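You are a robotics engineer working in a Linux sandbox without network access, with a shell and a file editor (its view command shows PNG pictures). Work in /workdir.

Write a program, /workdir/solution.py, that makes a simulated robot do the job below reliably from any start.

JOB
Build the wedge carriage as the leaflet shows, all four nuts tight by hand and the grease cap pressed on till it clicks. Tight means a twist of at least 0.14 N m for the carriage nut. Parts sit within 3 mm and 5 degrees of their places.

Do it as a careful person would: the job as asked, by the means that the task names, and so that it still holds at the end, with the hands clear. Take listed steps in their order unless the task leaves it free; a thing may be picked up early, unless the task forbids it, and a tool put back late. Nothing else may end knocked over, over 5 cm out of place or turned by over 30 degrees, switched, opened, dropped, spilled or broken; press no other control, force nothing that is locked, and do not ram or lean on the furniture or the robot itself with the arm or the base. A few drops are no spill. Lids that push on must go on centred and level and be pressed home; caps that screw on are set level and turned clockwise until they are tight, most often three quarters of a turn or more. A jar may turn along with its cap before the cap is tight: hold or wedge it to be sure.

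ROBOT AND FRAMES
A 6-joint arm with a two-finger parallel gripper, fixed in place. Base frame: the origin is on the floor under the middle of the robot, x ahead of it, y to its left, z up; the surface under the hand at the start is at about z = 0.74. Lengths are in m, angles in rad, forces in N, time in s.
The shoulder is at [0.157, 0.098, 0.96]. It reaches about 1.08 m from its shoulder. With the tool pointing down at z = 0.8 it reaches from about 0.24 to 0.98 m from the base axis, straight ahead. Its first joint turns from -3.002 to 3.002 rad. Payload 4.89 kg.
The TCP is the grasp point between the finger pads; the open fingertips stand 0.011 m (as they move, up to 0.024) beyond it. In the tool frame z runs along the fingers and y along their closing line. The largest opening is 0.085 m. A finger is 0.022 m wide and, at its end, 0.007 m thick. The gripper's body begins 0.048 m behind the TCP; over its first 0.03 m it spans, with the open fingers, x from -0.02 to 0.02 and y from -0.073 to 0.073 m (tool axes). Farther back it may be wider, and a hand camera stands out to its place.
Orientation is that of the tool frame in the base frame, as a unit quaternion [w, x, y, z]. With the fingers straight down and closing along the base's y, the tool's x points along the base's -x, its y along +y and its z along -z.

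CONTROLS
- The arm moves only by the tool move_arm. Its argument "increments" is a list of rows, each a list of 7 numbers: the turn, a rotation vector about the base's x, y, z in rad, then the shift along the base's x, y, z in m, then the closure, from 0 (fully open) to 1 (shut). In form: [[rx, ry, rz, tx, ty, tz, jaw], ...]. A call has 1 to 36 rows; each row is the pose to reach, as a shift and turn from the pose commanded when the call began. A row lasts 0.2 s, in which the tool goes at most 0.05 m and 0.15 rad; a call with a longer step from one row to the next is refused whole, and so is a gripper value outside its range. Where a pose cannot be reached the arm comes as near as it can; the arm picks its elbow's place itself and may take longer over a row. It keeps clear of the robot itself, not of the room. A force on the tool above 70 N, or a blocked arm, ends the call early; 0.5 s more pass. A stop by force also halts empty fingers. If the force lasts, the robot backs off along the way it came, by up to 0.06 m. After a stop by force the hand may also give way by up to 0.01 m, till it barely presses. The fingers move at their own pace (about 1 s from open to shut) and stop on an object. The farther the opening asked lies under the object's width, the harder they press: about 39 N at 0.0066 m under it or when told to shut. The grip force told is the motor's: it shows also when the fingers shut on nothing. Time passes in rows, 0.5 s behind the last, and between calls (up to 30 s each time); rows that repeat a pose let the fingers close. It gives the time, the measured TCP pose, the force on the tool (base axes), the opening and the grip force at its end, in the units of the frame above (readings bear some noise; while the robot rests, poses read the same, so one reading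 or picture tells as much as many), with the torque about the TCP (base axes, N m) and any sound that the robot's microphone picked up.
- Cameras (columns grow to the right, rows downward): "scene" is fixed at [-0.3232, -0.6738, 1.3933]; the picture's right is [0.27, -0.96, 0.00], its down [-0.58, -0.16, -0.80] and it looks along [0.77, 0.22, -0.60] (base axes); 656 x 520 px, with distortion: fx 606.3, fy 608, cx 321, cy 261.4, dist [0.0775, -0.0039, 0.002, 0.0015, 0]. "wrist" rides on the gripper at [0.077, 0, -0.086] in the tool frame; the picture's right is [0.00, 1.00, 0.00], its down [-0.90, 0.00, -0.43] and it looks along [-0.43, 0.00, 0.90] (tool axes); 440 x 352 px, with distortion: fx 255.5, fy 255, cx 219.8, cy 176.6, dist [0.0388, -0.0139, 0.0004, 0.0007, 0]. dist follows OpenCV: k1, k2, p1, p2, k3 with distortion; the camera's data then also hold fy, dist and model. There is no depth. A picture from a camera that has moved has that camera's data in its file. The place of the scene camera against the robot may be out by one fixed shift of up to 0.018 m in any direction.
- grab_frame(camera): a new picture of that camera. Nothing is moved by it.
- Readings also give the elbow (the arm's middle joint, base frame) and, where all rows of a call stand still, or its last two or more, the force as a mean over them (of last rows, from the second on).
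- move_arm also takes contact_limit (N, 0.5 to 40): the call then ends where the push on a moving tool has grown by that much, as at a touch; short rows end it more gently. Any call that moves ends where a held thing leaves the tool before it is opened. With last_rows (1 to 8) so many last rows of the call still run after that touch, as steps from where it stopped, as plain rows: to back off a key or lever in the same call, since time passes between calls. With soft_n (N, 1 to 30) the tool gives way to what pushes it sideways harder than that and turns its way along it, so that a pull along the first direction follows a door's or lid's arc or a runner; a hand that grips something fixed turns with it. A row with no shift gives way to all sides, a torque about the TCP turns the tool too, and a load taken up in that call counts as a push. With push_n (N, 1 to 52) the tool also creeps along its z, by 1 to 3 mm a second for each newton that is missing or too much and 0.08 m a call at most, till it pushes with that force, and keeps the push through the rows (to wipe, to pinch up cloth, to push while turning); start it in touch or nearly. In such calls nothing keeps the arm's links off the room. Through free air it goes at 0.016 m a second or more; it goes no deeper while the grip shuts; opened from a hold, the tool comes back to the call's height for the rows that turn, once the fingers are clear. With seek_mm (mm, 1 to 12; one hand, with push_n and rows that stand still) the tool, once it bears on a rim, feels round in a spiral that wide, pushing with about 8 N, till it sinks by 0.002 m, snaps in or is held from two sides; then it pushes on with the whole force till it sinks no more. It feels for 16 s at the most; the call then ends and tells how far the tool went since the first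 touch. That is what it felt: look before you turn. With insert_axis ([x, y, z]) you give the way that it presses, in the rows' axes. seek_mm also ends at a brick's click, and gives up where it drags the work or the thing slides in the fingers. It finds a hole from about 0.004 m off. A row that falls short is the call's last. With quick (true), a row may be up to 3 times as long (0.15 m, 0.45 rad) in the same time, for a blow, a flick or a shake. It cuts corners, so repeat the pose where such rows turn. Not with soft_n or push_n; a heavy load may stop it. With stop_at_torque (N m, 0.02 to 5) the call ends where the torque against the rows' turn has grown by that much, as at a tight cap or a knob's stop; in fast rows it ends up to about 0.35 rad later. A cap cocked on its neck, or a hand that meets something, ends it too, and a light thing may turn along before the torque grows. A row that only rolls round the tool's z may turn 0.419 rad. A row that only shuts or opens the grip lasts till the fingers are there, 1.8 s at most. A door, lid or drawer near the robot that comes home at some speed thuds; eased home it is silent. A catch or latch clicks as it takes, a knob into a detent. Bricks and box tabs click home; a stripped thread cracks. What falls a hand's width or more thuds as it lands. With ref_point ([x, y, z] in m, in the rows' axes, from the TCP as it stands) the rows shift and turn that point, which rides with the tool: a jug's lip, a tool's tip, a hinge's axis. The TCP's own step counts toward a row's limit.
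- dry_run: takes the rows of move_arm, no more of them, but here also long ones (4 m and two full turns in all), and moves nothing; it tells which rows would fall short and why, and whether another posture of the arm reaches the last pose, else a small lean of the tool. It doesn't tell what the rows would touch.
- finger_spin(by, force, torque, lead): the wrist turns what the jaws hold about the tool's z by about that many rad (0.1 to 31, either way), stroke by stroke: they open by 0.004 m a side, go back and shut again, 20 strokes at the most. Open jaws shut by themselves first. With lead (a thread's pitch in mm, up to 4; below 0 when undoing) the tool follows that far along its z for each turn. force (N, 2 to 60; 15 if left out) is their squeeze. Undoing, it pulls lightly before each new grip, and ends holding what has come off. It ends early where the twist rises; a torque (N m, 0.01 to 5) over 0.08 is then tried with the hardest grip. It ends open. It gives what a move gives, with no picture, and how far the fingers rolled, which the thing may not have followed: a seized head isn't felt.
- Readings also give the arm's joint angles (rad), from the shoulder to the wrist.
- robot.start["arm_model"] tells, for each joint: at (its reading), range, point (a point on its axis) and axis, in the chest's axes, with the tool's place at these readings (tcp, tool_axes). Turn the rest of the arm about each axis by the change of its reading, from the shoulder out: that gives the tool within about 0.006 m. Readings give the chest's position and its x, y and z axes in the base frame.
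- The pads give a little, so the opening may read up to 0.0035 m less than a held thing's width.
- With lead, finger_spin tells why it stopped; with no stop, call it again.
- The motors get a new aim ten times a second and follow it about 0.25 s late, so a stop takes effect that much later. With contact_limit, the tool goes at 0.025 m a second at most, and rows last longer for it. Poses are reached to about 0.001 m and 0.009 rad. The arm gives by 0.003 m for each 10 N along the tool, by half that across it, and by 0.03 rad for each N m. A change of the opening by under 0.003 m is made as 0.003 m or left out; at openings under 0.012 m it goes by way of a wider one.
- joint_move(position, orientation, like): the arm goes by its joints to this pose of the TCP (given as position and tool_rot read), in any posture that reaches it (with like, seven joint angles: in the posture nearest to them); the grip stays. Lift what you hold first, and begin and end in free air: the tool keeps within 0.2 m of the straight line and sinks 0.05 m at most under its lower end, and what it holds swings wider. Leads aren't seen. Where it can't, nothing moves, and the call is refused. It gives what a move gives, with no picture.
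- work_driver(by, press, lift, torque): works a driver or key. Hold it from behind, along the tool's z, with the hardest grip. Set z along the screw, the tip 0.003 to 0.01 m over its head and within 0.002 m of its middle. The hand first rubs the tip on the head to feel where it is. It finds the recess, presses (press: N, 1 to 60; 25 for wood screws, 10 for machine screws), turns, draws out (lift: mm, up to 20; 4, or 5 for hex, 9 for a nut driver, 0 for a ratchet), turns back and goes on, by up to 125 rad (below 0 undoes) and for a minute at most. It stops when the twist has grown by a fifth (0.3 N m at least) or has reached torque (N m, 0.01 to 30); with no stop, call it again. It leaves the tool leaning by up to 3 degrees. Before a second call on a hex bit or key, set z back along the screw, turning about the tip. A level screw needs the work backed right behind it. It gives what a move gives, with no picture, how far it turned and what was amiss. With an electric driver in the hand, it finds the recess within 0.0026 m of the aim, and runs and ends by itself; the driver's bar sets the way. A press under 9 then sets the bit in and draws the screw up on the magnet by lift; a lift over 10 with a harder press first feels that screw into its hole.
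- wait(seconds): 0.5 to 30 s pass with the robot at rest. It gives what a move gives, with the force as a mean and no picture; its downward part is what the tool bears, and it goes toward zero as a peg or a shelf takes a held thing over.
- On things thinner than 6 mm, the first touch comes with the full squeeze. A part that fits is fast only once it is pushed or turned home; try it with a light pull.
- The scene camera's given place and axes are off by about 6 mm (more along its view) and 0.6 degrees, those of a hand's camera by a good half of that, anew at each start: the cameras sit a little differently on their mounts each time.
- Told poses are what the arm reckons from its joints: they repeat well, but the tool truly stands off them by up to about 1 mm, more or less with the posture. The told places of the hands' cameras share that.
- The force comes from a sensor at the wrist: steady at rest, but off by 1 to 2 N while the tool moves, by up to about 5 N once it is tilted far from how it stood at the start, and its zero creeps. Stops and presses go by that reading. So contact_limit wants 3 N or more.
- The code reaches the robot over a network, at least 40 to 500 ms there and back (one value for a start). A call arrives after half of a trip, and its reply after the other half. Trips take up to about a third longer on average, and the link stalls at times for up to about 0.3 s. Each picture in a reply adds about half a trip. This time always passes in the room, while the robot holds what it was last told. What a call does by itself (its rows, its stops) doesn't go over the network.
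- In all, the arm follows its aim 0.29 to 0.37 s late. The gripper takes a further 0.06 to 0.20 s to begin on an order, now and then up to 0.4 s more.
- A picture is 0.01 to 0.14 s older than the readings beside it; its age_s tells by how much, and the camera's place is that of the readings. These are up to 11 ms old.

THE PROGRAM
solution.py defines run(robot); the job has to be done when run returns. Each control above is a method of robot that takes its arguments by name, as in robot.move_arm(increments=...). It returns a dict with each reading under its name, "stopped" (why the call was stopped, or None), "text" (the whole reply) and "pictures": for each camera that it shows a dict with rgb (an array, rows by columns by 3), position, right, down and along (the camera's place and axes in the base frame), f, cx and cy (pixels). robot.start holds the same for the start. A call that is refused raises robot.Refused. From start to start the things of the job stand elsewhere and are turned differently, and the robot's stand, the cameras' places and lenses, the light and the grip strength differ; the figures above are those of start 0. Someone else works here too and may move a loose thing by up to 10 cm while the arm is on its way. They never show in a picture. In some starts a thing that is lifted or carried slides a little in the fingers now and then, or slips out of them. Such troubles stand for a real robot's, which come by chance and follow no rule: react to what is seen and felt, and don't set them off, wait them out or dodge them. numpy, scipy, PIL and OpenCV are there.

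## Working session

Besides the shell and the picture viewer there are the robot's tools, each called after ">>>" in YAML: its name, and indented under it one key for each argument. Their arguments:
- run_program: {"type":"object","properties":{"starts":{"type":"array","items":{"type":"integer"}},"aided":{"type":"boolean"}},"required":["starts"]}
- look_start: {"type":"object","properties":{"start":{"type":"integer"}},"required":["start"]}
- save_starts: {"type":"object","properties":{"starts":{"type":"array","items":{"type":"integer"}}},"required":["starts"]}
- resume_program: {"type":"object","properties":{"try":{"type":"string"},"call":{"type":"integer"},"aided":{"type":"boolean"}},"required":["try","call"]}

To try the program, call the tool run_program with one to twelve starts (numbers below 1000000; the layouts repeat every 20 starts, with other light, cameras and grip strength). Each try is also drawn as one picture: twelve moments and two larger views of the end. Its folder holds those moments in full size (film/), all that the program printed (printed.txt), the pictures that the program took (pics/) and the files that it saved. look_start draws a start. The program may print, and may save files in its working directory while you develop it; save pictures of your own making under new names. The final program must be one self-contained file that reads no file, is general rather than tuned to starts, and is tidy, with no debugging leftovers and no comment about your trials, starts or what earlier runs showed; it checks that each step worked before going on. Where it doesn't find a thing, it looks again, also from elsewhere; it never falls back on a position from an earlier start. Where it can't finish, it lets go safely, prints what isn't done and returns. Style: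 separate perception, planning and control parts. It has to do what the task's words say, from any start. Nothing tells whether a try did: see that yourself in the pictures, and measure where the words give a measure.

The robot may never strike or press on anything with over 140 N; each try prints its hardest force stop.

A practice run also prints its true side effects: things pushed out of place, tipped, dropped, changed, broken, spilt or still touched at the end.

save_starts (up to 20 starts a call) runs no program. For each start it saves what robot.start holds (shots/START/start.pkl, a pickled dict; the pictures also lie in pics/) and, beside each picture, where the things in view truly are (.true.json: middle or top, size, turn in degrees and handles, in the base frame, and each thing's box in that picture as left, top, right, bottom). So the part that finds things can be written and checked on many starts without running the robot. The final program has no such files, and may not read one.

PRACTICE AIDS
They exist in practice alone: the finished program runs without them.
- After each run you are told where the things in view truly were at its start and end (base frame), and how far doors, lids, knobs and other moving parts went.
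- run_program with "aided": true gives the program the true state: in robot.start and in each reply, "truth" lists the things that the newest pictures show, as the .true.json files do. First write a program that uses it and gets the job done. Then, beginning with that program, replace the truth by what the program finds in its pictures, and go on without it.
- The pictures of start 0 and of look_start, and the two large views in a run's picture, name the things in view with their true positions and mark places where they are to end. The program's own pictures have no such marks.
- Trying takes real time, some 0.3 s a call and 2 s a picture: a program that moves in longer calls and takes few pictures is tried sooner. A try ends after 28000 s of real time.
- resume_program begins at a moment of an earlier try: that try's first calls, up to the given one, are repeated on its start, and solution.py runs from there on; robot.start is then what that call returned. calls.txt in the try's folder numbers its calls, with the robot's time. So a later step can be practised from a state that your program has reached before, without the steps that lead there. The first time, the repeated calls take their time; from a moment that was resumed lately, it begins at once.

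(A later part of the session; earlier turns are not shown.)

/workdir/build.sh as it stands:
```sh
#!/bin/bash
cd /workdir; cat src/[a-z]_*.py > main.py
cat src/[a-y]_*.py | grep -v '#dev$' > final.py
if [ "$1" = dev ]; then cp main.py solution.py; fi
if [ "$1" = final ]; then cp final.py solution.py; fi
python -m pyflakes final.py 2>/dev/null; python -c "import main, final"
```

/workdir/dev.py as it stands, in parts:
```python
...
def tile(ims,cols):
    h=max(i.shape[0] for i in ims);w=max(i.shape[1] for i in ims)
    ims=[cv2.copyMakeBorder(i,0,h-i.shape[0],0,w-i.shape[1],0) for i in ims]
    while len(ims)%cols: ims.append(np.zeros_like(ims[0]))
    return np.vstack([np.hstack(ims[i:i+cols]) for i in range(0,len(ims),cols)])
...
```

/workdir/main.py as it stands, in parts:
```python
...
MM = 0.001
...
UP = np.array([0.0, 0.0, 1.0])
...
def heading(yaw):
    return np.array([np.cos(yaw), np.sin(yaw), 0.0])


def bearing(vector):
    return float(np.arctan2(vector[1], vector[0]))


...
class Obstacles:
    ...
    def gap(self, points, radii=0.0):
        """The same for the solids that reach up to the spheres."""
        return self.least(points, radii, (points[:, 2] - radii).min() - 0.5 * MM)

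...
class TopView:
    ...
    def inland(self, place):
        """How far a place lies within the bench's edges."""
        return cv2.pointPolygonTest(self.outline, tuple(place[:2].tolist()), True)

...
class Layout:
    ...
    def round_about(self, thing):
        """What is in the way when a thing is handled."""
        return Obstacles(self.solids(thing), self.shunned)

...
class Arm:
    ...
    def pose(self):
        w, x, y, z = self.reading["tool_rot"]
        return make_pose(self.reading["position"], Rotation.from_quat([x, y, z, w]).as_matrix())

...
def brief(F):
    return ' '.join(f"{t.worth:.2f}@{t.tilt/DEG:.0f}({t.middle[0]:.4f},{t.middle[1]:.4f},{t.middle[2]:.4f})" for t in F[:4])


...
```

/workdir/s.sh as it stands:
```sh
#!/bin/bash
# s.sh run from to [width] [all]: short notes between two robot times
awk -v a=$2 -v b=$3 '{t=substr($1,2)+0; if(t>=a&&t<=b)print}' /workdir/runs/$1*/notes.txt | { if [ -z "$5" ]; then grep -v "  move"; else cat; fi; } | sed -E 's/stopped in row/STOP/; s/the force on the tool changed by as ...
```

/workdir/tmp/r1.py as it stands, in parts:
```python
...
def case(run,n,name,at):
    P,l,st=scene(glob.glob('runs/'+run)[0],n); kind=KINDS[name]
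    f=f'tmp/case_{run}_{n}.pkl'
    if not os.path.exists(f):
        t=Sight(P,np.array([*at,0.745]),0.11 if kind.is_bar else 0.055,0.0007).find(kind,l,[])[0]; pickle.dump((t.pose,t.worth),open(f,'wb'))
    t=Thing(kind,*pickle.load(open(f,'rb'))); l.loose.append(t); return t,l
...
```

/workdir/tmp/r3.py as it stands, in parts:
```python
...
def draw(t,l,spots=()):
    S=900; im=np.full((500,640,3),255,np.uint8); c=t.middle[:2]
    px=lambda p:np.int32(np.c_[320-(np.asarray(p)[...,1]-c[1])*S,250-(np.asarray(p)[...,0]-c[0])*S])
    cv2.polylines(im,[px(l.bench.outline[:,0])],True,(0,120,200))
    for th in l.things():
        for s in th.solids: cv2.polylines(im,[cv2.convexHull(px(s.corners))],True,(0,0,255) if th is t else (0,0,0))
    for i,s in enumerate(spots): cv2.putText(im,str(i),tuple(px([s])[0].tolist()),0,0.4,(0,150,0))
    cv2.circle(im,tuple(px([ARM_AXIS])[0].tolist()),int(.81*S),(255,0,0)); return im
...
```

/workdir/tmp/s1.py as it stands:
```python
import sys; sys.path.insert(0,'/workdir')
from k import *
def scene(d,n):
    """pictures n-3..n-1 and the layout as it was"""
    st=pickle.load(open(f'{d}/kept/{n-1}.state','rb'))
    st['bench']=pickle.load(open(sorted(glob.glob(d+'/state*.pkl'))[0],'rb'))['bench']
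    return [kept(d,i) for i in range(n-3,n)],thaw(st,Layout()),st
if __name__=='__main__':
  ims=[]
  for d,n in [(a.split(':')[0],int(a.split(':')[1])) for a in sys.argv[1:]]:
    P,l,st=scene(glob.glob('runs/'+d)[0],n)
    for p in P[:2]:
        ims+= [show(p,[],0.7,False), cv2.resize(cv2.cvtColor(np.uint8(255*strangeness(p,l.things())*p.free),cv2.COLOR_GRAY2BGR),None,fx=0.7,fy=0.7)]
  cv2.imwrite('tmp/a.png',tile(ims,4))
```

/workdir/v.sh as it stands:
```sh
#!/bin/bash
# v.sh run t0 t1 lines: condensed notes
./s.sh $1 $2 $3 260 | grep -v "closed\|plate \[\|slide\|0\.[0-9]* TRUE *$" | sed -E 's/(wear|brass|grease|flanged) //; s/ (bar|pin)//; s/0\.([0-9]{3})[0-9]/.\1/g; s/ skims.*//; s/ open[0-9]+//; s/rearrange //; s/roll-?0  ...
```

```bash
cd /workdir; ./v.sh 031_start442 941 1650 90 200
```

```text
[941s p134] touch True 0.42 [-1.6 -0.8 2.1]
[941s p134] SLOT 5 shim real 978 cpu 171
[954s p137] search shim 0.08 0.91@0(.323,-.697,.762) 0.55@0(.323,-.697,.754) TRUE (.323,-.698,.763)@0
[966s p137] reached [ 0.2 -0.2 -0.3 0. 0. -4.9] [-1.4 -1.2 1.6]
[968s p138] picked shim w .025 at [-0.01 -0.28 19.75] 0.9 242 shift 0.3
[976s p138] DROP shim 2.00@17(.354,-.485,.821)
[976s p138] SETBACK the shim has slipped out of the fingers 
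[987s p141] search shim 0.19 0.89@0(.329,-.518,.740) TRUE (.518,-.350,.757)@180 (.330,-.519,.741)@0
[998s p144] search shim 0.08 0.93@0(.329,-.518,.740) TRUE (.330,-.519,.741)@0
[998s p144] shim dragging (([ .329, -.518, .765]), ([-.028, 0.031 , 0. ]))
[1014s p144] dragged [-27. 29. -6.] of [-28. 31. 0.] [ 1.5 -3.8 14.3]
[1026s p147] search shim 0.08 0.93@0(.302,-.489,.740) TRUE (.302,-.489,.741)@0
[1026s p147] shim dragging None
[1026s p147] shim regrasp None
[1026s p147] SETBACK the shim can't be taken where it lies 
[1037s p150] search shim 0.08 0.92@0(.302,-.489,.740) TRUE (.302,-.489,.741)@0
[1037s p150] shim dragging None
[1037s p150] shim regrasp None
[1037s p150] SETBACK the shim can't be taken where it lies 
[1049s p153] search shim 0.08 0.94@0(.302,-.489,.740) TRUE (.302,-.489,.741)@0
[1049s p153] shim regrasp None
[1049s p153] shim dragging None
[1049s p153] SETBACK the shim can't be taken where it lies 
[1061s p156] search shim 0.08 0.95@0(.302,-.489,.740) TRUE (.302,-.489,.741)@0
[1061s p156] shim dragging None
[1061s p156] shim regrasp None
[1061s p156] SETBACK the shim can't be taken where it lies 
[1072s p159] search shim 0.08 0.94@0(.302,-.489,.740) TRUE (.302,-.489,.741)@0
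[1072s p159] shim dragging None
[1072s p159] shim regrasp None
[1072s p159] SETBACK the shim can't be taken where it lies 
[1084s p162] search shim 0.08 0.95@0(.302,-.489,.740) TRUE (.302,-.489,.741)@0
[1084s p162] shim regrasp None
[1084s p162] shim dragging None
[1084s p162] SETBACK the shim can't be taken where it lies 
[1096s p165] search shim 0.08 0.93@0(.302,-.489,.740) TRUE (.302,-.489,.741)@0
[1096s p165] shim dragging None
[1096s p165] shim regrasp None
[1096s p165] SETBACK the shim can't be taken where it lies 
[1107s p168] search shim 0.08 0.93@0(.302,-.489,.740) TRUE (.302,-.489,.741)@0
[1107s p168] shim dragging None
[1107s p168] shim regrasp None
[1107s p168] SETBACK the shim can't be taken where it lies 
[1119s p171] search shim 0.08 0.93@0(.302,-.489,.740) TRUE (.302,-.489,.741)@0
[1128s p174] search shim 0.19 0.92@0(.302,-.489,.740) TRUE (.518,-.350,.757)@180 (.302,-.489,.741)@0
[1139s p177] search shim 0.08 0.93@0(.302,-.489,.740) TRUE (.302,-.489,.741)@0
[1139s p177] shim regrasp None
[1139s p177] shim dragging None
[1139s p177] SETBACK the shim can't be taken where it lies 
[1150s p180] search shim 0.08 0.93@0(.302,-.489,.740) TRUE (.302,-.489,.741)@0
[1160s p183] search shim 0.19 0.93@0(.302,-.489,.740) TRUE (.518,-.350,.757)@180 (.302,-.489,.741)@0
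[1170s p186] search shim 0.08 0.94@0(.302,-.489,.740) TRUE (.302,-.489,.741)@0
[1258s p212] search shim 0.08 0.94@0(.302,-.489,.740) TRUE (.302,-.489,.741)@0
[1268s p215] search shim 0.19 0.93@0(.302,-.489,.740) TRUE (.518,-.350,.757)@180 (.302,-.489,.741)@0
[1278s p218] search shim 0.08 0.90@0(.302,-.489,.740) TRUE (.302,-.489,.741)@0
[1278s p218] shim dragging None
[1278s p218] shim regrasp None
[1278s p218] SETBACK the shim can't be taken where it lies 
[1289s p221] search shim 0.08 0.91@0(.302,-.489,.740) TRUE (.302,-.489,.741)@0
[1300s p224] search shim 0.19 0.93@0(.302,-.489,.740) TRUE (.518,-.350,.757)@180 (.302,-.489,.741)@0
[1310s p227] search shim 0.08 0.93@0(.302,-.489,.740) TRUE (.302,-.489,.741)@0
[1401s p253] search shim 0.08 0.92@0(.302,-.489,.740) TRUE (.302,-.489,.741)@0
[1410s p256] search shim 0.19 0.92@0(.302,-.489,.740) TRUE (.518,-.350,.757)@180 (.302,-.489,.741)@0
[1421s p259] search shim 0.08 0.93@0(.302,-.489,.740) TRUE (.302,-.489,.741)@0
[1512s p285] search shim 0.08 0.95@0(.302,-.489,.740) TRUE (.302,-.489,.741)@0
[1522s p288] search shim 0.19 0.91@0(.302,-.489,.740) TRUE (.518,-.350,.757)@180 (.302,-.489,.741)@0
[1532s p291] search shim 0.08 0.94@0(.302,-.489,.740) TRUE (.302,-.489,.741)@0
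[1543s p294] search shim 0.19 0.84@0(.302,-.489,.740) TRUE (.518,-.350,.757)@180 (.302,-.489,.741)@0
[1553s p297] search shim 0.08 0.93@0(.302,-.489,.740) TRUE (.302,-.489,.741)@0
[1563s p300] search shim 0.19 TRUE (.518,-.350,.757)@180 (.302,-.489,.741)@0
[1576s p303] search shim 0.19 0.96@0(.302,-.489,.740) TRUE (.518,-.350,.757)@180 (.302,-.489,.741)@0
[1586s p306] search shim 0.08 0.93@0(.302,-.489,.740) TRUE (.302,-.489,.741)@0
[1597s p309] search shim 0.19 TRUE (.518,-.350,.757)@180
[1614s p312] search shim 0.19 TRUE (.518,-.350,.757)@180
[1626s p315] search shim 0.19 0.91@0(.302,-.489,.740) TRUE (.518,-.350,.757)@180 (.302,-.489,.741)@0
[1636s p318] search shim 0.08 0.93@0(.302,-.489,.740) TRUE (.302,-.489,.741)@0
[1647s p321] search shim 0.19 TRUE (.302,-.489,.741)@0
[1647s p321] FAILED 5 shim
[1647s p321] SLOT 18 bush real 1677 cpu 312
```

```bash
cd /workdir; ls runs/031_start442 | head; cat k.py; cat tmp/r1.py; cat tmp/r3.py; python k.py runs/031_start442 139,140,141,145,146,147 1 3
```

```text
calls.txt
film
film.png
kept
notes.txt
pics
printed.txt
solution.py
state0.pkl
state1.pkl
"""k.py runDir i,j,k [scale] [cols] [crop x0,y0,x1,y1] -> tmp/a.png"""
import sys
from off import *
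def kept(d,i):
    shot,tool,mount,width=pickle.load(open(f'{d}/kept/{i}.pkl','rb')); return Picture(shot,tool,mount,width)
if __name__=='__main__':
    d=sys.argv[1]; idx=[int(i) for i in sys.argv[2].split(',')]
    s=float(sys.argv[3]) if len(sys.argv)>3 else 1; cols=int(sys.argv[4]) if len(sys.argv)>4 else 3
    ims=[]
    for i in idx:
        im=show(kept(d,i),[],s,dim=len(sys.argv)>6)
        if len(sys.argv)>5:
            x0,y0,x1,y1=[int(int(v)*s) for v in sys.argv[5].split(',')]; im=im[y0:y1,x0:x1].copy()
        cv2.putText(im,str(i),(5,20),0,0.7,(0,255,255),2); ims.append(im)
    cv2.imwrite('tmp/a.png',tile(ims,cols))
from s1 import *
def case(run,n,name,at):
    P,l,st=scene(glob.glob('runs/'+run)[0],n); kind=KINDS[name]
    f=f'tmp/case_{run}_{n}.pkl'
    if not os.path.exists(f):
        t=Sight(P,np.array([*at,0.745]),0.11 if kind.is_bar else 0.055,0.0007).find(kind,l,[])[0]; pickle.dump((t.pose,t.worth),open(f,'wb'))
    t=Thing(kind,*pickle.load(open(f,'rb'))); l.loose.append(t); return t,l
CASES=dict(dowel=('030_start426',212,'dowel pin',(.499,-.67)),cap=('030_start436',527,'grease cap',(.091,-.81)),
  shim0=('030_start429',88,'brass shim',(.622,-.378)),shim=('030_start429',91,'brass shim',(.611,-.357)),washer=('030_start426',495,'washer',(.327,-.587)))
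if __name__=='__main__':
  for key in sys.argv[1:]:
    t,l=case(*CASES[key]); slot=l.empty(t.kind)[0]; print(key,brief([t]))
    for step in range(5):
        t0=time.time()
        if square_grasp(t,slot,l): print('  square grasp'); break
        order=(dragging,regrasp) if t.upright else (regrasp,dragging)
        for f in order:
            plan=f(t,l)
            if plan: break
        if not plan: print('  stuck',round(time.time()-t0,1)); break
        if f is dragging:
            l.shunned.append(plan[0]); t.pose=shifted(t.pose,(plan[1]-plan[0])[:3,3]); print('  drag',np.round((plan[1]-plan[0])[:3,3],3),'lean',round(np.arccos(min(1,-plan[0][2,2]))/DEG),round(time.time()-t0,1),'s')
        else:
            print('  regrasp',describe(t,*plan),round(time.time()-t0,1),'s'); l.shunned+=[plan[0].tool,plan[1]]
            t.pose=plan[1]@inverse(plan[0].tool)@t.pose; up=t.tilt<t.kind.steady+.02 or t.kind.reversible and t.tilt>np.pi-t.kind.steady-.02
            tilt=0 if up else 90*DEG if t.kind is not BUSH else 75*DEG
            t.pose=flat_pose(*t.middle[:2],BENCH_Z,bearing(t.pose[:,2]))@resting(t.kind,tilt)
from r1 import *
def draw(t,l,spots=()):
    S=900; im=np.full((500,640,3),255,np.uint8); c=t.middle[:2]
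    px=lambda p:np.int32(np.c_[320-(np.asarray(p)[...,1]-c[1])*S,250-(np.asarray(p)[...,0]-c[0])*S])
    cv2.polylines(im,[px(l.bench.outline[:,0])],True,(0,120,200))
    for th in l.things():
        for s in th.solids: cv2.polylines(im,[cv2.convexHull(px(s.corners))],True,(0,0,255) if th is t else (0,0,0))
    for i,s in enumerate(spots): cv2.putText(im,str(i),tuple(px([s])[0].tolist()),0,0.4,(0,150,0))
    cv2.circle(im,tuple(px([ARM_AXIS])[0].tolist()),int(.81*S),(255,0,0)); return im
if __name__=='__main__':
  ims=[]
  for key in ('dowel','cap','shim','washer'):
    t,l=case(*CASES[key]); sp=free_spots(l,t,t.middle); ims.append(draw(t,l,sp)); o=l.round_about(t)
    print(key,can_be_raised(t,o),[can_be_raised(Thing(t.kind,shifted(t.pose,(s-t.middle)*(1,1,0))),o) for s in sp])
  cv2.imwrite('tmp/a.png',tile(ims,2))
```

View /workdir/tmp/a.png

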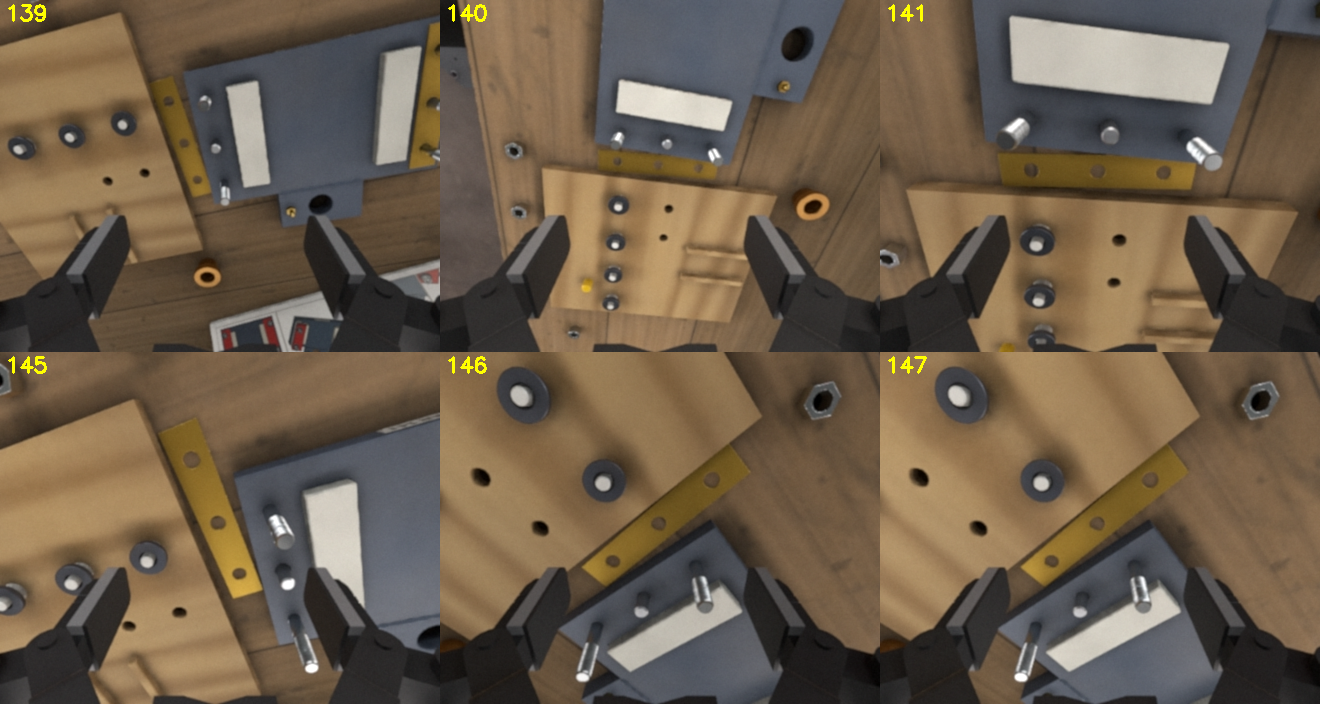

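```bash
cd /workdir; ./build.sh; cat tmp/s1.py; cat > tmp/r4.py <<'E'
from r3 import *
ims=[]
for n,at in ((144,(.329,-.518)),(147,(.302,-.489))):
    t,l=case('031_start442',n,'brass shim',at); o=l.round_about(t); skin=t.skin+2*MM*UP
    print(brief([t]),'gap',o.gap(skin),'inland',l.bench.inland(t.middle))
    ims.append(draw(t,l))
    for end in (0,np.pi):
        print([ (round(o.gap(skin+s*heading(bearing(t.pose[:,0])+end))*1000,1), round(float(l.bench.inland(t.middle+s*heading(bearing(t.pose[:,0])+end))),3)) for s in np.arange(0,0.2,0.02)])
cv2.imwrite('tmp/a.png',tile(ims,2))
E
PYTHONPATH=.:tmp python tmp/r4.py
```

```text
import sys; sys.path.insert(0,'/workdir')
from k import *
def scene(d,n):
    """pictures n-3..n-1 and the layout as it was"""
    st=pickle.load(open(f'{d}/kept/{n-1}.state','rb'))
    st['bench']=pickle.load(open(sorted(glob.glob(d+'/state*.pkl'))[0],'rb'))['bench']
    return [kept(d,i) for i in range(n-3,n)],thaw(st,Layout()),st
if __name__=='__main__':
  ims=[]
  for d,n in [(a.split(':')[0],int(a.split(':')[1])) for a in sys.argv[1:]]:
    P,l,st=scene(glob.glob('runs/'+d)[0],n)
    for p in P[:2]:
        ims+= [show(p,[],0.7,False), cv2.resize(cv2.cvtColor(np.uint8(255*strangeness(p,l.things())*p.free),cv2.COLOR_GRAY2BGR),None,fx=0.7,fy=0.7)]
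  cv2.imwrite('tmp/a.png',tile(ims,4))Traceback (most recent call last):
  File "/workdir/tmp/r4.py", line 1, in <module>
    from r3 import *
  File "/workdir/tmp/r3.py", line 1, in <module>
    from r1 import *
  File "/workdir/tmp/r1.py", line 1, in <module>
    from s1 import *
  File "/workdir/tmp/s1.py", line 2, in <module>
    from k import *
  File "/workdir/k.py", line 3, in <module>
    from off import *
  File "/workdir/off.py", line 2, in <module>
    from main import *
  File "/workdir/main.py", line 13, in <module>
    import cv2
ModuleNotFoundError: No module named 'cv2'
```

View /workdir/tmp/a.png

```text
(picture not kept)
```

```bash
cd /workdir; python tmp/r4.py
```

```text
0.93@0(0.3297,-0.5188,0.7408) gap 0.00016338398301703194 inland 0.19931961157226472
[(np.float64(0.2), 0.199), (np.float64(-0.7), 0.179), (np.float64(-1.6), 0.159), (np.float64(-2.2), 0.139), (np.float64(-2.1), 0.119), (np.float64(-2.4), 0.099), (np.float64(-2.4), 0.079), (np.float64(-2.5), 0.059), (np.float64(-2.6), 0.039), (np.float64(-2.6), 0.019)]
[(np.float64(0.2), 0.199), (np.float64(0.0), 0.219), (np.float64(0.1), 0.239), (np.float64(0.2), 0.259), (np.float64(0.3), 0.279), (np.float64(0.0), 0.299), (np.float64(-0.2), 0.319), (np.float64(-0.1), 0.339), (np.float64(1.3), 0.326), (np.float64(1.3), 0.306)]
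0.93@0(0.3023,-0.4894,0.7408) gap 0.0011939752915993973 inland 0.1591790794910348
[(np.float64(1.2), 0.159), (np.float64(1.2), 0.139), (np.float64(0.6), 0.119), (np.float64(-2.0), 0.099), (np.float64(-2.0), 0.079), (np.float64(-2.0), 0.059), (np.float64(-2.0), 0.039), (np.float64(-2.0), 0.019), (np.float64(-2.0), -0.001), (np.float64(-2.0), -0.021)]
[(np.float64(1.2), 0.159), (np.float64(-0.5), 0.179), (np.float64(-2.2), 0.199), (np.float64(-2.7), 0.219), (np.float64(-2.6), 0.239), (np.float64(-2.5), 0.259), (np.float64(-2.4), 0.279), (np.float64(-2.3), 0.299), (np.float64(-2.2), 0.319), (np.float64(-2.2), 0.339)]
```

View /workdir/tmp/a.png

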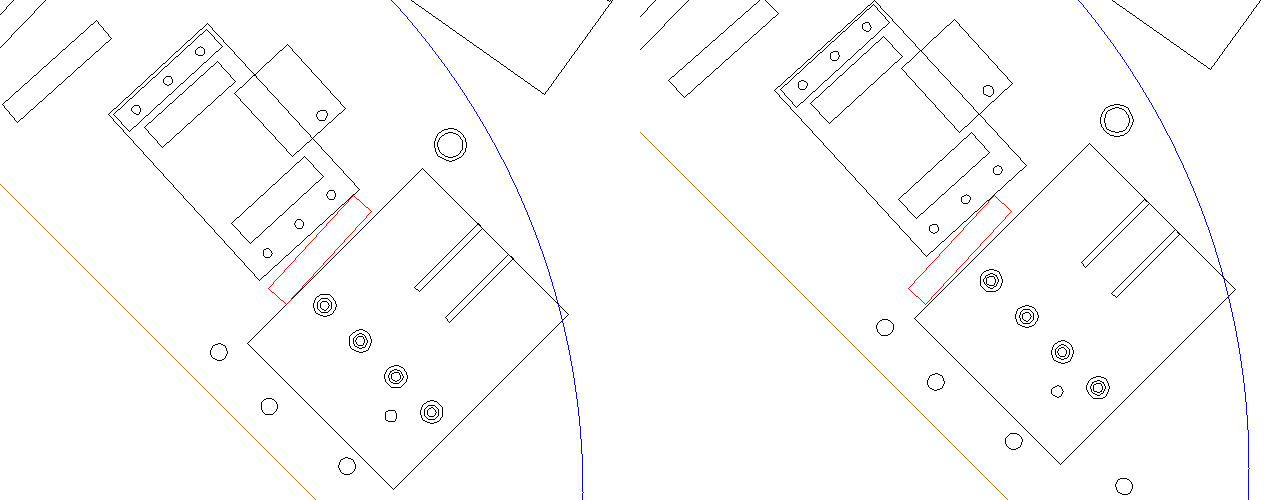

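```bash
cd /workdir; ./v.sh 031_start444 381 1100 70 190; echo; ./v.sh 031_start444 3830 4000 25 190; echo ...;  ./v.sh 031_start444 4000 4760 200 190 | grep -v search | head -30
```

```text
[381s p72] touch True 0.5 [-0.2 0.1 0.2]
[381s p72] SLOT 2 dowel real 423 cpu 63
[394s p75] search dowel 0.06 0.83@0(.330,-.420,.754) TRUE (.330,-.421,.754)@0 (.306,-.373,.754)@0
[403s p75] reached [-0.1 0. -0.1 -1.2 -1.6 2. ] [-0.3 0.3 0.5]
[404s p76] picked dowel w .009 at [-0.09 -0.07 23.3 ] 0.71 24 shift 0.4
[411s p76] DROP dowel 2.00@0(.415,-.432,.825)
[411s p76] SETBACK the dowel has slipped out of the fingers 
[423s p79] search dowel 0.19 0.76@90(.355,-.432,.745) 0.59@90(.282,-.282,.745) 0.43@0(.273,-.519,.768) 0.42@0(.275,-.511,.768) TRUE (.355,-.432,.745)@90 (.306,-.373,.754)@0
[441s p82] search dowel 0.06 0.68@90(.355,-.432,.745) 0.43@0(.356,-.422,.754) TRUE (.355,-.432,.745)@90
[441s p82] dowel regrasp w10 lean50 mid[-4. -0. 27.] -> lean40 tilt180 low-4.0 at[ 0.491 -0.545]
[462s p82] reached [-0.3 0.1 -0.1 -1.1 3.8 1.6] [-0.2 -2. 0.4]
[481s p82] set down [-0. 0. 3.4 -0.5 -1.2 -0.9] [-0.4 -1.6 1. ] 2.00@180(.510,-.552,.753)
[497s p85] search dowel 0.06 0.83@0(.510,-.551,.754) TRUE (.511,-.552,.754)@0
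[507s p85] reached [-0.3 -0.5 0. 1.7 -1. -4.5] [-0.7 -0.3 -0.2]
[508s p86] picked dowel w .009 at [ 0.24 0.49 23.1 ] 0.79 24 shift 0.6
[515s p86] SETBACK the dowel has slipped out of the fingers 
[544s p92] search dowel 0.19 0.70@89(.651,-.525,.742) TRUE (.655,-.529,.745)@90 (.306,-.373,.754)@0
[565s p95] search dowel 0.06 0.55@87(.649,-.525,.744) 0.50@47(.655,-.523,.751) TRUE (.655,-.529,.745)@90
[581s p98] search dowel 0.19 0.59@0(.531,-.365,.769) 0.58@39(.745,-.101,.770) 0.54@66(.737,-.091,.762) 0.44@15(.542,-.360,.769) TRUE (.655,-.529,.745)@90
[636s p110] search dowel 0.19 0.55@90(.416,-.414,.750) TRUE (.655,-.529,.745)@90 (.306,-.373,.754)@0
[672s p116] search dowel 0.19 0.54@50(.362,-.209,.750) 0.47@80(.303,-.245,.745) TRUE (.306,-.373,.754)@0
[724s p125] search dowel 0.19 0.47@58(.904,-.476,.750) 0.41@70(.869,-.438,.818) 0.40@90(.917,-.732,.745) TRUE (.655,-.529,.745)@90
[772s p132] search dowel 0.19 0.67@48(.661,-.514,.756) TRUE (.655,-.529,.745)@90
[789s p135] search dowel 0.06 0.49@70(.651,-.522,.745) TRUE (.655,-.529,.745)@90
[806s p138] search dowel 0.06 0.83@0(.305,-.372,.754) TRUE (.306,-.373,.754)@0
[817s p138] reached [-0. 0.3 -0.1 -0.8 -4.4 -0.8] [-0.5 -0.6 0.2]
[818s p139] picked dowel w .009 at [-0.32 -0.03 23.3 ] 0.78 23 shift 1.1
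[829s p140] entering [0. 0.] True 11.5 inside 9.399999999999999 [ 0.1 -0.6 0.8]
[846s p140] sought 5.9 [ -0.8 1.2 5.9 -16.9 0. 9.1]
[848s p140] down 5.8 [-1.3 -8.8 9.2]
[860s p140] touch True 7.0 [-0.6 -0.1 0.7]
[864s p140] pressed 0.1 [-4.9 6.4 49. ]
[864s p140] SLOT 3 dowel real 892 cpu 184
[1068s p193] search dowel 0.19 0.46@76(.316,-.249,.746) 0.43@85(.405,-.298,.758) 0.40@40(.330,-.228,.755) TRUE (.655,-.529,.745)@90 (.565,-.420,.758)@1

[3840s p552] touch True 0.2 [-0.4 0.1 1. ]
[3840s p552] SLOT 16 nut real 5042 cpu 986
[3853s p555] search nut 0.06 0.85@0(.172,-.496,.759) TRUE 
[3862s p555] reached [ 0. -0.1 0.7 -0.5 -2.8 -1.9] [0.5 0.2 0. ]
[3864s p556] picked nut w .016 at [ 0.23 0.03 22.5 ] 0.86 70 shift 2.5
[3874s p556] DROP nut 2.00@37(.452,-.204,.823)
[3874s p556] SETBACK the nut has slipped out of the fingers 
[3964s p571] search nut 0.19 0.40@89(.138,-.421,.747) TRUE 
[3985s p574] search nut 0.19 0.42@90(.954,.010,.748) TRUE 
...
[4044s p580] reached [ 0.2 0.4 0.3 -2.4 3.2 -1.3] [0.1 0.2 0.2]
[4046s p581] picked nut w .016 at [ 0.22 -0.43 21.9 ] 0.87 70 shift 2.0
[4057s p582] entering [0. 0.] True 6.8 inside 5.8000000000000025 [ 0.5 -0.3 0.3]
[4119s p582] spin None 18.5 w .027 z .819 
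[4179s p582] spin None 15.708 w 0.026 z .816 
[4204s p582] spin the twist at the wrist rose to the torque asked for 2.269 w .026 z .816 
[4204s p582] SPOIL nut called not tight
[4204s p582] SETBACK spoilt 
[4227s p585] reached [-0.3 0.4 -0.4 1.8 -0.8 3.2] [0. 0.5 0.1]
[4293s p585] spin None -15.184 w .027 z .819 
[4366s p585] spin None -15.708 w 0.026 z .823 
[4397s p585] spin it has come off its thread and is still held -6.283 w .016 z .829 
[4410s p585] set down [-0. 0.1 1.5 -5.4 2.5 -0.7] [-0.1 0.1 0.6] 2.00@0(.510,-.160,.744)
[4434s p588] reached [ 0.1 -0. -0.6 -2. -0.2 1.8] [-0.1 0. 0.2]
[4437s p589] picked nut w .016 at [ 0.06 0.06 21.3 ] 0.94 71 shift 1.5
[4443s p590] SETBACK the nut has shifted in the fingers 
[4452s p590] set down [ 0.1 -0.5 -0. 3.6 -2.7 3.5] [ 0.1 0.3 -0.4] 2.00@0(.510,-.161,.743)
[4492s p596] reached [ 0. 0.3 -0.6 -2.8 -0.3 2.6] [-0.2 -0.3 -0.2]
[4494s p597] picked nut w .016 at [-0.21 -0.19 21.2 ] 0.96 70 shift 2.2
[4502s p598] entering [0. 0.] True 8.6 inside 5.8000000000000025 [ 0.2 -0.4 0. ]
[4564s p598] spin None 18.5 w .027 z 0.821 
[4625s p598] spin None 15.708 w 0.026 z .816 
[4649s p598] spin the twist at the wrist rose to the torque asked for 2.269 w 0.026 z .816 
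[4660s p598] touch True 0.3 [ 0.1 -0.3 0.3]
[4660s p598] SLOT 17 nut real 6883 cpu 1065
```

```bash
cd /workdir; cat x3.py; sed -n 95,260p src/a_parts.py
```

```text
# ---- drop test harness
DROPS = {PAD: 0.7, DOWEL: 0.8, SHIM: 1.2, SPACER: 0.8, KEEPER: 0.7, WASHER: 0.8, NUT: 0.6, BUSH: 1.3, CAP: 1.3}
NUTS = 4


class Lost(Exception):
    pass


class DropJob(Job):
    def line_up(self, slot, offset):
        arm = self.arm
        left = self.drops.setdefault(slot, int(DROPS[slot.kind] + self.rng.random()))
        seat = fitting(slot, arm.held, self.layout)
        if left and seat is not None:
            self.drops[slot] -= 1
            goal = raised(shifted(seat, (slot.mouth - slot.seat + 5 * MM) * UP), arm.opening, arm.held)
            poses = route(arm.aim, goal, arm.opening, self.obstacles(), arm.held)
            cut = int(self.rng.integers(1, len(poses)))
            arm.follow(poses[:cut])
            for _ in range(10):
                lean = self.rng.uniform(-1, 1, 3) * (0.9, 0.9, 0) * (self.rng.random() < 0.5)
                tilted = raised(make_pose(arm.aim[:3, 3], turn(lean) @ arm.aim[:3, :3]), arm.opening, arm.held)
                if np.linalg.norm(lean) < 1 and room(self.obstacles(), tilted, 0.05, arm.held) > 0.008:
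                    self.travel(tilted)
                    break
            step = (poses[min(cut, len(poses) - 1)] - poses[cut - 1])[:3, 3] * (1, 1, 0)
            rows = [shifted(arm.aim, k * step * 0.6) for k in (1, 2, 3)]
            if min(room(self.obstacles(), row, 0.05, arm.held) for row in rows) < 0.005:
                rows = [arm.aim]
            part, arm.held = arm.held, None
            arm.opening = min(arm.width + 0.03, 0.085)
            arm.follow(rows)
            note("DROP", slot.kind.name, brief([part.at(arm.pose)]))
            self.scans = 0
            raise Slip(part.at(arm.pose))
        return super().line_up(slot, offset)

    def screw_on(self):
        self.screws += 1
        if self.screws == 2:
            self.let_go()
            note("SPOIL nut left loose")
            raise Slip(Thing(NUT, self.layout.plate.pose @ self.layout.empty()[0].pose))
        super().screw_on()
        if self.screws == 4 and self.rng.random() < 0.5:
            note("SPOIL nut called not tight")
            raise Setback("spoilt")

    def search(self, slot, place, guess=None):
        self.scans += not guess
        if self.scans > 14:
            raise Lost()
        return super().search(slot, place, guess)

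    def build(self):
        self.drops, self.scans, self.screws = {}, 0, 0
        self.rng = np.random.default_rng(int(self.arm.robot.start["pictures"]["wrist"]["rgb"].sum()) if self.arm.robot.start["time"] < 1 else 1)
        if not self.layout.bench:
            self.persist(self.prepare, tries=3)
        skipped = []
        while [slot for slot in self.layout.empty() if slot not in skipped]:
            slot = [slot for slot in self.layout.empty() if slot not in skipped][0]
            n = SLOTS.index(slot)
            self.scans = 0
            note(f"SLOT {n} {slot.kind.name} real {time.time() - DEV['t0']:.0f} cpu {time.process_time():.0f}")
            pickle.dump(freeze(self), open(f"state{n}.pkl", "wb"))
            try:
                done = self.persist(self.fill, slot, tries=12)
            except Lost:
                done = False
            if not done:
                note("FAILED", n, slot.kind.name)
                print("FAILED", n, slot.kind.name)
                self.trail, self.tried, self.layout.shunned = None, [], []
                skipped += [slot] if slot.kind in (DOWEL, NUT, BUSH, CAP) else SLOTS[n:18]


def run(robot):
    import builtins
    globals()['print'] = lambda *a, **k: builtins.print(*a, **k) if k or a[0] == 'FAILED' else None
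    job = DropJob(robot)
    restore(job)
    job.build()
    job.persist(job.retire, tries=3)
    return np.c_[x + radius * np.cos(angles), y + radius * np.sin(angles), np.full(corners, z)]


def drum(radius, low, high, corners=32):
    return np.vstack([ring(radius, z, corners=corners) for z in (low, high)])


def block(length, width, low, high, x=0.0, y=0.0):
    return np.array([(x + i * length / 2, y + j * width / 2, z)
                     for z in (low, high) for i, j in ((-1, -1), (1, -1), (1, 1), (-1, 1))])


@dataclass
class Solid:
    """A box or a cylinder about the origin of its pose."""
    pose: np.ndarray
    half: np.ndarray
    round: bool = False

    def at(self, pose):
        return Solid(pose @ self.pose, self.half, self.round)

    @property
    def corners(self):
        x, y, z = self.half
        return carry(self.pose, drum(x, -z, z, 16) if self.round else block(2 * x, 2 * y, -z, z))

    def distances(self, points):
        """How far points are from it; below zero inside."""
        local = abs((np.asarray(points) - self.pose[:3, 3]) @ self.pose[:3, :3])
        if self.round:
            local[..., 0] = np.hypot(local[..., 0], local[..., 1])
            local[..., 1] = -1
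        beyond = local - self.half
        return np.linalg.norm(np.maximum(beyond, 0), axis=-1) + np.minimum(beyond.max(-1), 0)


class Obstacles:
    """Solids to keep clear of, and poses of the tool that have been tried in vain."""

    def __init__(self, solids, shunned=()):
        self.solids, self.shunned = solids, shunned
        self.low, self.high = (np.array([bound(solid.corners, 0) for solid in solids]) for bound in (np.min, np.max))

    def least(self, points, radii=0.0, above=-np.inf):
        """How near spheres come to the solids that reach above some height; 0.03 at the most."""
        low, high = (points.T - radii).min(1) - 0.03, (points.T + radii).max(1) + 0.03
        near = (self.low < high).all(1) & (self.high > low).all(1) & (self.high[:, 2] > above)
        return min([0.03] + [(self.solids[index].distances(points) - radii).min() for index in np.flatnonzero(near)])

    def gap(self, points, radii=0.0):
        """The same for the solids that reach up to the spheres."""
        return self.least(points, radii, (points[:, 2] - radii).min() - 0.5 * MM)

    def shuns(self, tool):
        return any(np.linalg.norm((tool - other)[:3, 3]) < 6 * MM and abs((tool * other)[:3, 1:3].sum(0)).min() > 0.97
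                   for other in self.shunned)

    def drop(self, points):
        """How far points can sink till they meet the solids; below zero if they are in them a little."""
        by = -8 * MM
        for _ in range(12):
            by += max(self.least(points - by * UP), 0)
        return by


def box(length, width, low, high, x=0.0, y=0.0):
    return Solid(make_pose((x, y, (low + high) / 2)), np.array([length, width, high - low]) / 2)


def post(radius, low, high, x=0.0, y=0.0):
    return Solid(make_pose((x, y, (low + high) / 2)), np.array([radius, radius, (high - low) / 2]), True)


# ======================================================================================
# The parts
# ======================================================================================

# A pixel's tone is (warmth, redness, lightness), all against the wood's. A cue tells which
# way the tone changes from beside a face onto it.
COLD, GOLD, RED = (-1.0, 0.0, 0.0), (1.0, 0.0, 0.0), (0.0, 1.0, 0.0)
LIGHT, DARK, ANY = (0.0, 0.0, 1.0), (0.0, 0.0, -0.6), (0.0, 0.0, 0.0)


@dataclass
class Face:
    """A convex piece whose outline shows in a picture."""
    corners: np.ndarray
    cue: tuple
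    mark: tuple = ()        # if it lies flat on another piece: the way that it faces


@dataclass(eq=False)
class Kind:
    """A kind of thing. Upright steel mirrors the wood in its sides, so only its top is a face."""
    name: str
    colour: str
    body: list
    faces: list
    period: float = 0.0     # the turn about z after which it looks the same; 0 if round
    width: float = 0.0      # across the fingers
    tips: tuple = ()        # how far over its underside the fingertips hold it, the best first
    holds: tuple = (0.0,)   # how far from its middle it can be held without swinging
    straddle: float = 0.0   # the opening with which the fingertips press on its top
    toppled: tuple = ()     # the tilts at which it can rest other than upright
    sides: list = None      # its faces when it rests so
    steady: float = 0.0     # the tilt from which it still settles upright

    def corners(self):
        return np.vstack([solid.corners for solid in self.body])

    @property
    def height(self):
        return self.corners[:, 2].max()

    @property
    def is_bar(self):
        return self.body[0].half[0] > 0.04

    @property
    def reversible(self):
        return np.pi not in self.toppled


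def holes(xs, y, z, radius, cue=DARK):
    return [Face(ring(radius, z, x, y), cue, (0, 0, 1 if z else -1)) for x in xs]


def end_faces(prism):
    return [Face(end, ANY, (0, 0, side)) for side, end in zip(SIDES, np.split(prism, 2))]


def with_ends(prism):
    """A prism's outline, and those of its two ends."""
    return [Face(prism, ANY), *end_faces(prism)]


def facets(prism):
    """The outlines of a prism's ends and sides, each by itself."""
    low, high = np.split(prism, 2)
    sides = [np.array([low[k - 1], low[k], high[k], high[k - 1]]) for k in range(len(low))]
    return end_faces(prism) + [Face(side, ANY, tuple(side[0] + side[1])) for side in sides]


HEAVY_HOLDS = tuple(np.array([0, -8, 8, -20, 20]) * MM)
LIGHT_HOLDS = HEAVY_HOLDS + (-36 * MM, 36 * MM)
BENCH_Z = 0.74
PLATE_TOP, STUD_TOP = 16 * MM, 59 * MM
STUD_X, STUD_Y, POCKET_X = 108 * MM, 48 * MM, 72 * MM
STUDS = [(i * STUD_X, j * STUD_Y) for i in (-1, 1) for j in (-1, 1)]
BORE, NIPPLE = (0.0, 100 * MM), (36 * MM, 100 * MM)
PLATE_LABEL = block(0.066, 0, 0, PLATE_TOP, 0, -0.075)
KEEPER_HOLES_Y = 8 * MM
BOARD_TOP, RACK_TOP = 14 * MM, 22 * MM
PEGS = [(-47.5 * MM, y * MM) for y in (-84, -28, 28, 84)]
RACKS = [(60.5 * MM, 0.0), (114.5 * MM, 0.0)]

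PLATE = Kind(
    "carriage plate", "blue",
    [box(0.25, 0.15, 0, PLATE_TOP), box(0.096, 0.08, 0, PLATE_TOP, 0, 0.085),
     post(6 * MM, 0, 28 * MM, *NIPPLE), *[post(5 * MM, 0, STUD_TOP, *at) for at in STUDS]],
    [Face(block(0.25, 0.15, 0, PLATE_TOP), COLD), Face(block(0.096, 0.08, 0, PLATE_TOP, 0, 0.085), COLD),
     *holes([BORE[0]], BORE[1], PLATE_TOP, 14.15 * MM), *holes([-STUD_X, STUD_X], 0, PLATE_TOP, 5.1 * MM)],
    period=2 * np.pi)
BOARD = Kind(
```

```bash
cd /workdir; python k.py runs/031_start444 92,93,94,132,133,134 1 3; ./v.sh 031_start444 1060 1750 40 190; sed -n 260,396p src/a_parts.py
```

```text
[1068s p193] search dowel 0.19 0.46@76(.316,-.249,.746) 0.43@85(.405,-.298,.758) 0.40@40(.330,-.228,.755) TRUE (.655,-.529,.745)@90 (.565,-.420,.758)@1
[1134s p205] search dowel 0.19 0.72@0(.439,-.101,.754) 0.56@90(.447,-.460,.745) 0.53@0(.413,-.278,.772) 0.47@0(.432,-.106,.754) TRUE (.565,-.420,.758)@1
[1205s p217] search dowel 0.19 0.57@77(.727,-.022,.764) 0.56@72(.733,-.022,.768) 0.42@89(.421,-.132,.743) TRUE (.565,-.420,.758)@1
[1261s p229] search dowel 0.19 0.49@77(.532,-.471,.754) 0.46@0(.538,-.361,.769) 0.45@56(.415,-.408,.753) TRUE (.655,-.529,.745)@90 (.565,-.420,.758)@1
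[1279s p232] search dowel 0.06 TRUE (.565,-.420,.758)@1
[1298s p235] search dowel 0.06 TRUE (.565,-.420,.758)@1
[1335s p241] search dowel 0.19 0.50@88(.652,-.526,.743) 0.46@86(.512,-.394,.760) TRUE (.655,-.529,.745)@90 (.565,-.420,.758)@1
[1355s p244] search dowel 0.06 0.51@90(.653,-.527,.745) TRUE (.655,-.529,.745)@90
[1371s p247] search dowel 0.06 TRUE (.565,-.420,.758)@1
[1390s p250] search dowel 0.19 0.52@0(.187,-.585,.768) TRUE 
[1421s p256] search dowel 0.19 0.46@66(.552,-.351,.763) 0.41@0(.682,-.490,.754) TRUE (.655,-.529,.745)@90 (.565,-.420,.758)@1
[1438s p259] search dowel 0.06 TRUE (.565,-.420,.758)@1
[1454s p262] search dowel 0.06 0.64@90(.652,-.526,.745) 0.42@0(.733,-.447,.754) 0.40@0(.656,-.513,.754) TRUE (.655,-.529,.745)@90
[1472s p265] search dowel 0.06 0.47@55(.651,-.524,.754) TRUE (.655,-.529,.745)@90
[1488s p268] search dowel 0.19 0.59@52(.535,-.737,.774) 0.53@17(.655,-.520,.751) 0.50@86(.463,-.445,.753) 0.44@72(.656,-.528,.747) TRUE (.655,-.529,.745)@90 (.565,-.420,.758)@1
[1504s p270] search dowel 0.06 0.44@90(.559,-.744,.745) TRUE 
[1521s p273] search dowel 0.06 0.56@54(.651,-.524,.754) TRUE (.655,-.529,.745)@90
[1555s p279] search dowel 0.19 0.49@56(.431,-.036,.753) TRUE 
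[1573s p282] search dowel 0.06 0.40@0(.454,-.058,.754) TRUE 
[1595s p285] search dowel 0.19 0.49@74(.342,-.653,.760) TRUE 
[1611s p288] search dowel 0.06 0.50@66(.342,-.653,.760) TRUE 
[1627s p291] search dowel 0.19 0.52@62(.657,-.527,.755) 0.45@90(.988,-.698,.745) TRUE (.655,-.529,.745)@90 (.565,-.420,.758)@1
[1647s p294] search dowel 0.06 0.53@24(.645,-.526,.752) TRUE (.655,-.529,.745)@90
[1685s p300] search dowel 0.19 0.46@0(.907,.081,.750) 0.44@68(.941,.057,.748) TRUE 
[1703s p303] search dowel 0.06 0.40@58(.952,.060,.751) TRUE 
[1721s p306] search dowel 0.06 0.40@0(.969,.041,.754) TRUE 
[1744s p309] search dowel 0.19 0.42@85(.646,-.924,.745) TRUE (.655,-.529,.745)@90
[1744s p309] FAILED 3 dowel
[1744s p309] SLOT 4 shim real 1855 cpu 513
BOARD = Kind(
    "board", "wood",
    [box(0.275, 0.23, 0, BOARD_TOP), *[box(0.1, 0.007, 0, RACK_TOP, 0.0875, y) for y in (-0.024, 0.024)],
     *[post(0.005, 0, 0.03, *at) for at in PEGS], *[post(0.008, 0, RACK_TOP, *at) for at in PEGS]],
    [Face(block(0.275, 0.23, BOARD_TOP, BOARD_TOP), ANY)], period=2 * np.pi)
SLOPE = make_pose((0, 0, 0.005), turn((60 * DEG, 0, 0)))
LEAFLET = Kind(
    "leaflet", "grey",
    [box(0.43, 0.31, -0.06, 0.004, 0, 0.15).at(SLOPE), box(0.43, 0.12, 0, 0.2, 0, 0.18)],
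    [Face(carry(SLOPE, block(0.42, 0.297, 0, 0, 0, 0.1485)), COLD)], period=2 * np.pi)

PAD = Kind(
    "wear pad", "white", [box(0.11, 0.03, 0, 12.5 * MM)],
    [Face(block(0.11, 0.03, 0, 12.3 * MM), LIGHT)],
    period=np.pi, width=0.03, tips=(6.5 * MM,), holds=LIGHT_HOLDS, steady=55 * DEG,
    sides=with_ends(block(0.11, 0.03, 0, 12.3 * MM)))
DOWEL = Kind(
    "dowel pin", "grey", [post(5 * MM, 0, 28 * MM)],
    [Face(ring(4.7 * MM, 27.8 * MM), COLD)],
    width=0.01, tips=(13 * MM,), toppled=(90 * DEG,), sides=with_ends(drum(5 * MM, 0, 27.8 * MM)), steady=5 * DEG)
SHIM = Kind(
    "brass shim", "gold", [box(0.14, 0.026, 0, 1.5 * MM)],
    [Face(block(0.14, 0.026, 0.5 * MM, 1.5 * MM), ANY), *holes([-STUD_Y, 0, STUD_Y], 0, 1.5 * MM, 5.5 * MM, ANY)],
    period=np.pi, width=0.026, tips=(-3 * MM, 0.7 * MM), holds=LIGHT_HOLDS, straddle=0.025, steady=55 * DEG)
SPACER = Kind(
    "spacer bar", "grey", [box(0.14, 0.026, 0, 18 * MM)],
    [Face(block(0.14, 0.026, 17.8 * MM, 17.8 * MM), COLD), *holes([-STUD_Y, 0, STUD_Y], 0, 17.6 * MM, 5.35 * MM)],
    period=np.pi, width=0.026, tips=(7.5 * MM,), holds=HEAVY_HOLDS, steady=45 * DEG,
    sides=[*with_ends(block(0.14, 0.026, 0, 17.8 * MM)), *holes([-STUD_Y, 0, STUD_Y], 0, 17.6 * MM, 5.35 * MM),
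           *holes([-STUD_Y, 0, STUD_Y], 0, 0, 5.35 * MM)])
KEEPER = Kind(
    "keeper bar", "red", [box(0.14, 0.042, 0, 0.01)],
    [Face(block(0.14, 0.042, 0, 0.01), RED), *holes([-STUD_Y, STUD_Y], KEEPER_HOLES_Y, 9.8 * MM, 5.5 * MM)],
    period=2 * np.pi, width=0.042, tips=(2 * MM,), holds=HEAVY_HOLDS, steady=55 * DEG)
WASHER = Kind(
    "washer", "grey", [post(12.5 * MM, 0, 4 * MM)],
    [Face(drum(12.4 * MM, 0.5 * MM, 4 * MM), COLD)],
    width=0.025, tips=(-2 * MM, 0.7 * MM), straddle=0.015, steady=55 * DEG,
    sides=[Face(drum(12.4 * MM, 0, 4 * MM), ANY), *holes([0], 0, 4 * MM, 5.4 * MM), *holes([0], 0, 0, 5.4 * MM)])
NUT = Kind(
    "nut", "grey", [post(9.3 * MM, 0, 0.01)],
    [Face(ring(9.85 * MM, 0.01, corners=6), COLD), *holes([0], 0, 0.01, 5.25 * MM)],
    period=np.pi / 3, width=0.017, tips=(2.5 * MM,), toppled=(90 * DEG,), steady=40 * DEG,
    sides=facets(drum(9.8 * MM, 0, 0.01, 6)) + holes([0], 0, 0.01, 5.25 * MM, ANY) + holes([0], 0, 0, 5.25 * MM, ANY))
BUSH = Kind(
    "flanged bush", "gold", [post(18 * MM, 15 * MM, 23 * MM), post(14 * MM, 0, 15 * MM)],
    [Face(ring(17.8 * MM, 22.7 * MM), ANY), *holes([0], 0, 22.7 * MM, 10.1 * MM)],
    width=0.036, tips=(13 * MM,), straddle=0.021, toppled=(75 * DEG, np.pi), steady=25 * DEG,
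    sides=[Face(drum(17.8 * MM, 15.5 * MM, 22.5 * MM), ANY), Face(drum(13.8 * MM, 0.5 * MM, 15 * MM), ANY),
           *holes([0], 0, 22.7 * MM, 10.1 * MM), *holes([0], 0, 0, 10.1 * MM), *holes([0], 0, 0, 13.6 * MM, ANY)])
CAP = Kind(
    "grease cap", "gold", [post(6.5 * MM, 0, 13 * MM)],
    [Face(drum(6.5 * MM, 0, 12.7 * MM), GOLD)],
    width=0.013, tips=(4 * MM,), toppled=(90 * DEG, np.pi), steady=20 * DEG)


@dataclass(eq=False)
class Thing:
    kind: Kind
    pose: np.ndarray
    worth: float = 1.0      # how much it looks like its kind

    @property
    def middle(self):
        return carry(self.pose, (0, 0, self.kind.height / 2))

    @property
    def tilt(self):
        return float(np.arccos(np.clip(self.pose[2, 2], -1, 1)))

    @property
    def upright(self):
        return self.tilt < 3 * DEG

    @property
    def solids(self):
        return [solid.at(self.pose) for solid in self.kind.body]

    @property
    def corners(self):
        return carry(self.pose, self.kind.corners)

    def at(self, pose):
        return Thing(self.kind, pose @ self.pose, self.worth)

    def flipped(self):
        return Thing(self.kind, self.pose @ make_pose(self.kind.height * UP, turn((0, np.pi, 0))), self.worth)

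    @property
    def skin(self):
        """Points on it, close enough to each other to tell what it would touch."""
        corners = self.corners
        if not self.kind.is_bar:
            return corners[::2]
        lines = [corners[[i, j]] for i, j in ((0, 1), (3, 2), (4, 5), (7, 6))]
        return np.vstack([np.linspace(*line, 21) for line in lines + [(lines[0] + lines[1]) / 2]])

    @property
    def faces(self):
        """What shows of it as it lies. Light falls into a level hole."""
        faces = self.kind.faces if self.upright or not self.kind.sides else self.kind.sides
        return [replace(face, cue=ANY) if face.cue == DARK and abs(self.pose[2, 2]) < 0.5 else face for face in faces]


def resting(kind, tilt):
    """A part's pose when it rests with this tilt on the level z = 0, its middle over the origin."""
    axes = turn((0, tilt, 0)) @ turn(UP * (30 * DEG if tilt and kind is NUT else 0))
    corners = (kind.sides[0].corners if tilt and kind is NUT else kind.corners) @ axes.T
    return make_pose((-axes[0, 2] * kind.height / 2, 0, -corners[:, 2].min()), axes)


@dataclass(eq=False)
class Slot:
    """A part's place on the plate. Heights are those of the part's underside over the bench."""
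    kind: Kind
    pose: np.ndarray
    mouth: float            # the height at which it begins to go in or on
    short: float = 0.0      # the last bit, which it is dropped, pressed or screwed

    @property
    def seat(self):
        return self.pose[2, 3]


SLOTS = [
    *[Slot(PAD, flat_pose(side * POCKET_X, 0, 11 * MM, np.pi / 2), PLATE_TOP) for side in SIDES],
    *[Slot(DOWEL, flat_pose(side * STUD_X, 0, 3.6 * MM), PLATE_TOP, 4.5 * MM) for side in SIDES],
    *[Slot(SHIM, flat_pose(side * STUD_X, 0, PLATE_TOP, np.pi / 2), STUD_TOP, 12 * MM) for side in SIDES],
    *[Slot(SPACER, flat_pose(side * STUD_X, 0, 17.5 * MM, np.pi / 2), STUD_TOP) for side in SIDES],
    *[Slot(KEEPER, flat_pose(side * (STUD_X - KEEPER_HOLES_Y), 0, 35.5 * MM, -side * np.pi / 2), STUD_TOP)
      for side in SIDES],
    *[Slot(WASHER, flat_pose(*at, 45.5 * MM), STUD_TOP, 4 * MM) for at in STUDS],
    *[Slot(NUT, flat_pose(*at, 50.2 * MM), STUD_TOP, 8 * MM) for at in STUDS],
    Slot(BUSH, flat_pose(*BORE, 0.5 * MM), PLATE_TOP, 9.2 * MM),
    Slot(CAP, flat_pose(*NIPPLE, 19.4 * MM), 28 * MM, 1.8 * MM)]
PUSH_FITS = (DOWEL, BUSH, CAP)
THIN = (SHIM, WASHER)
```

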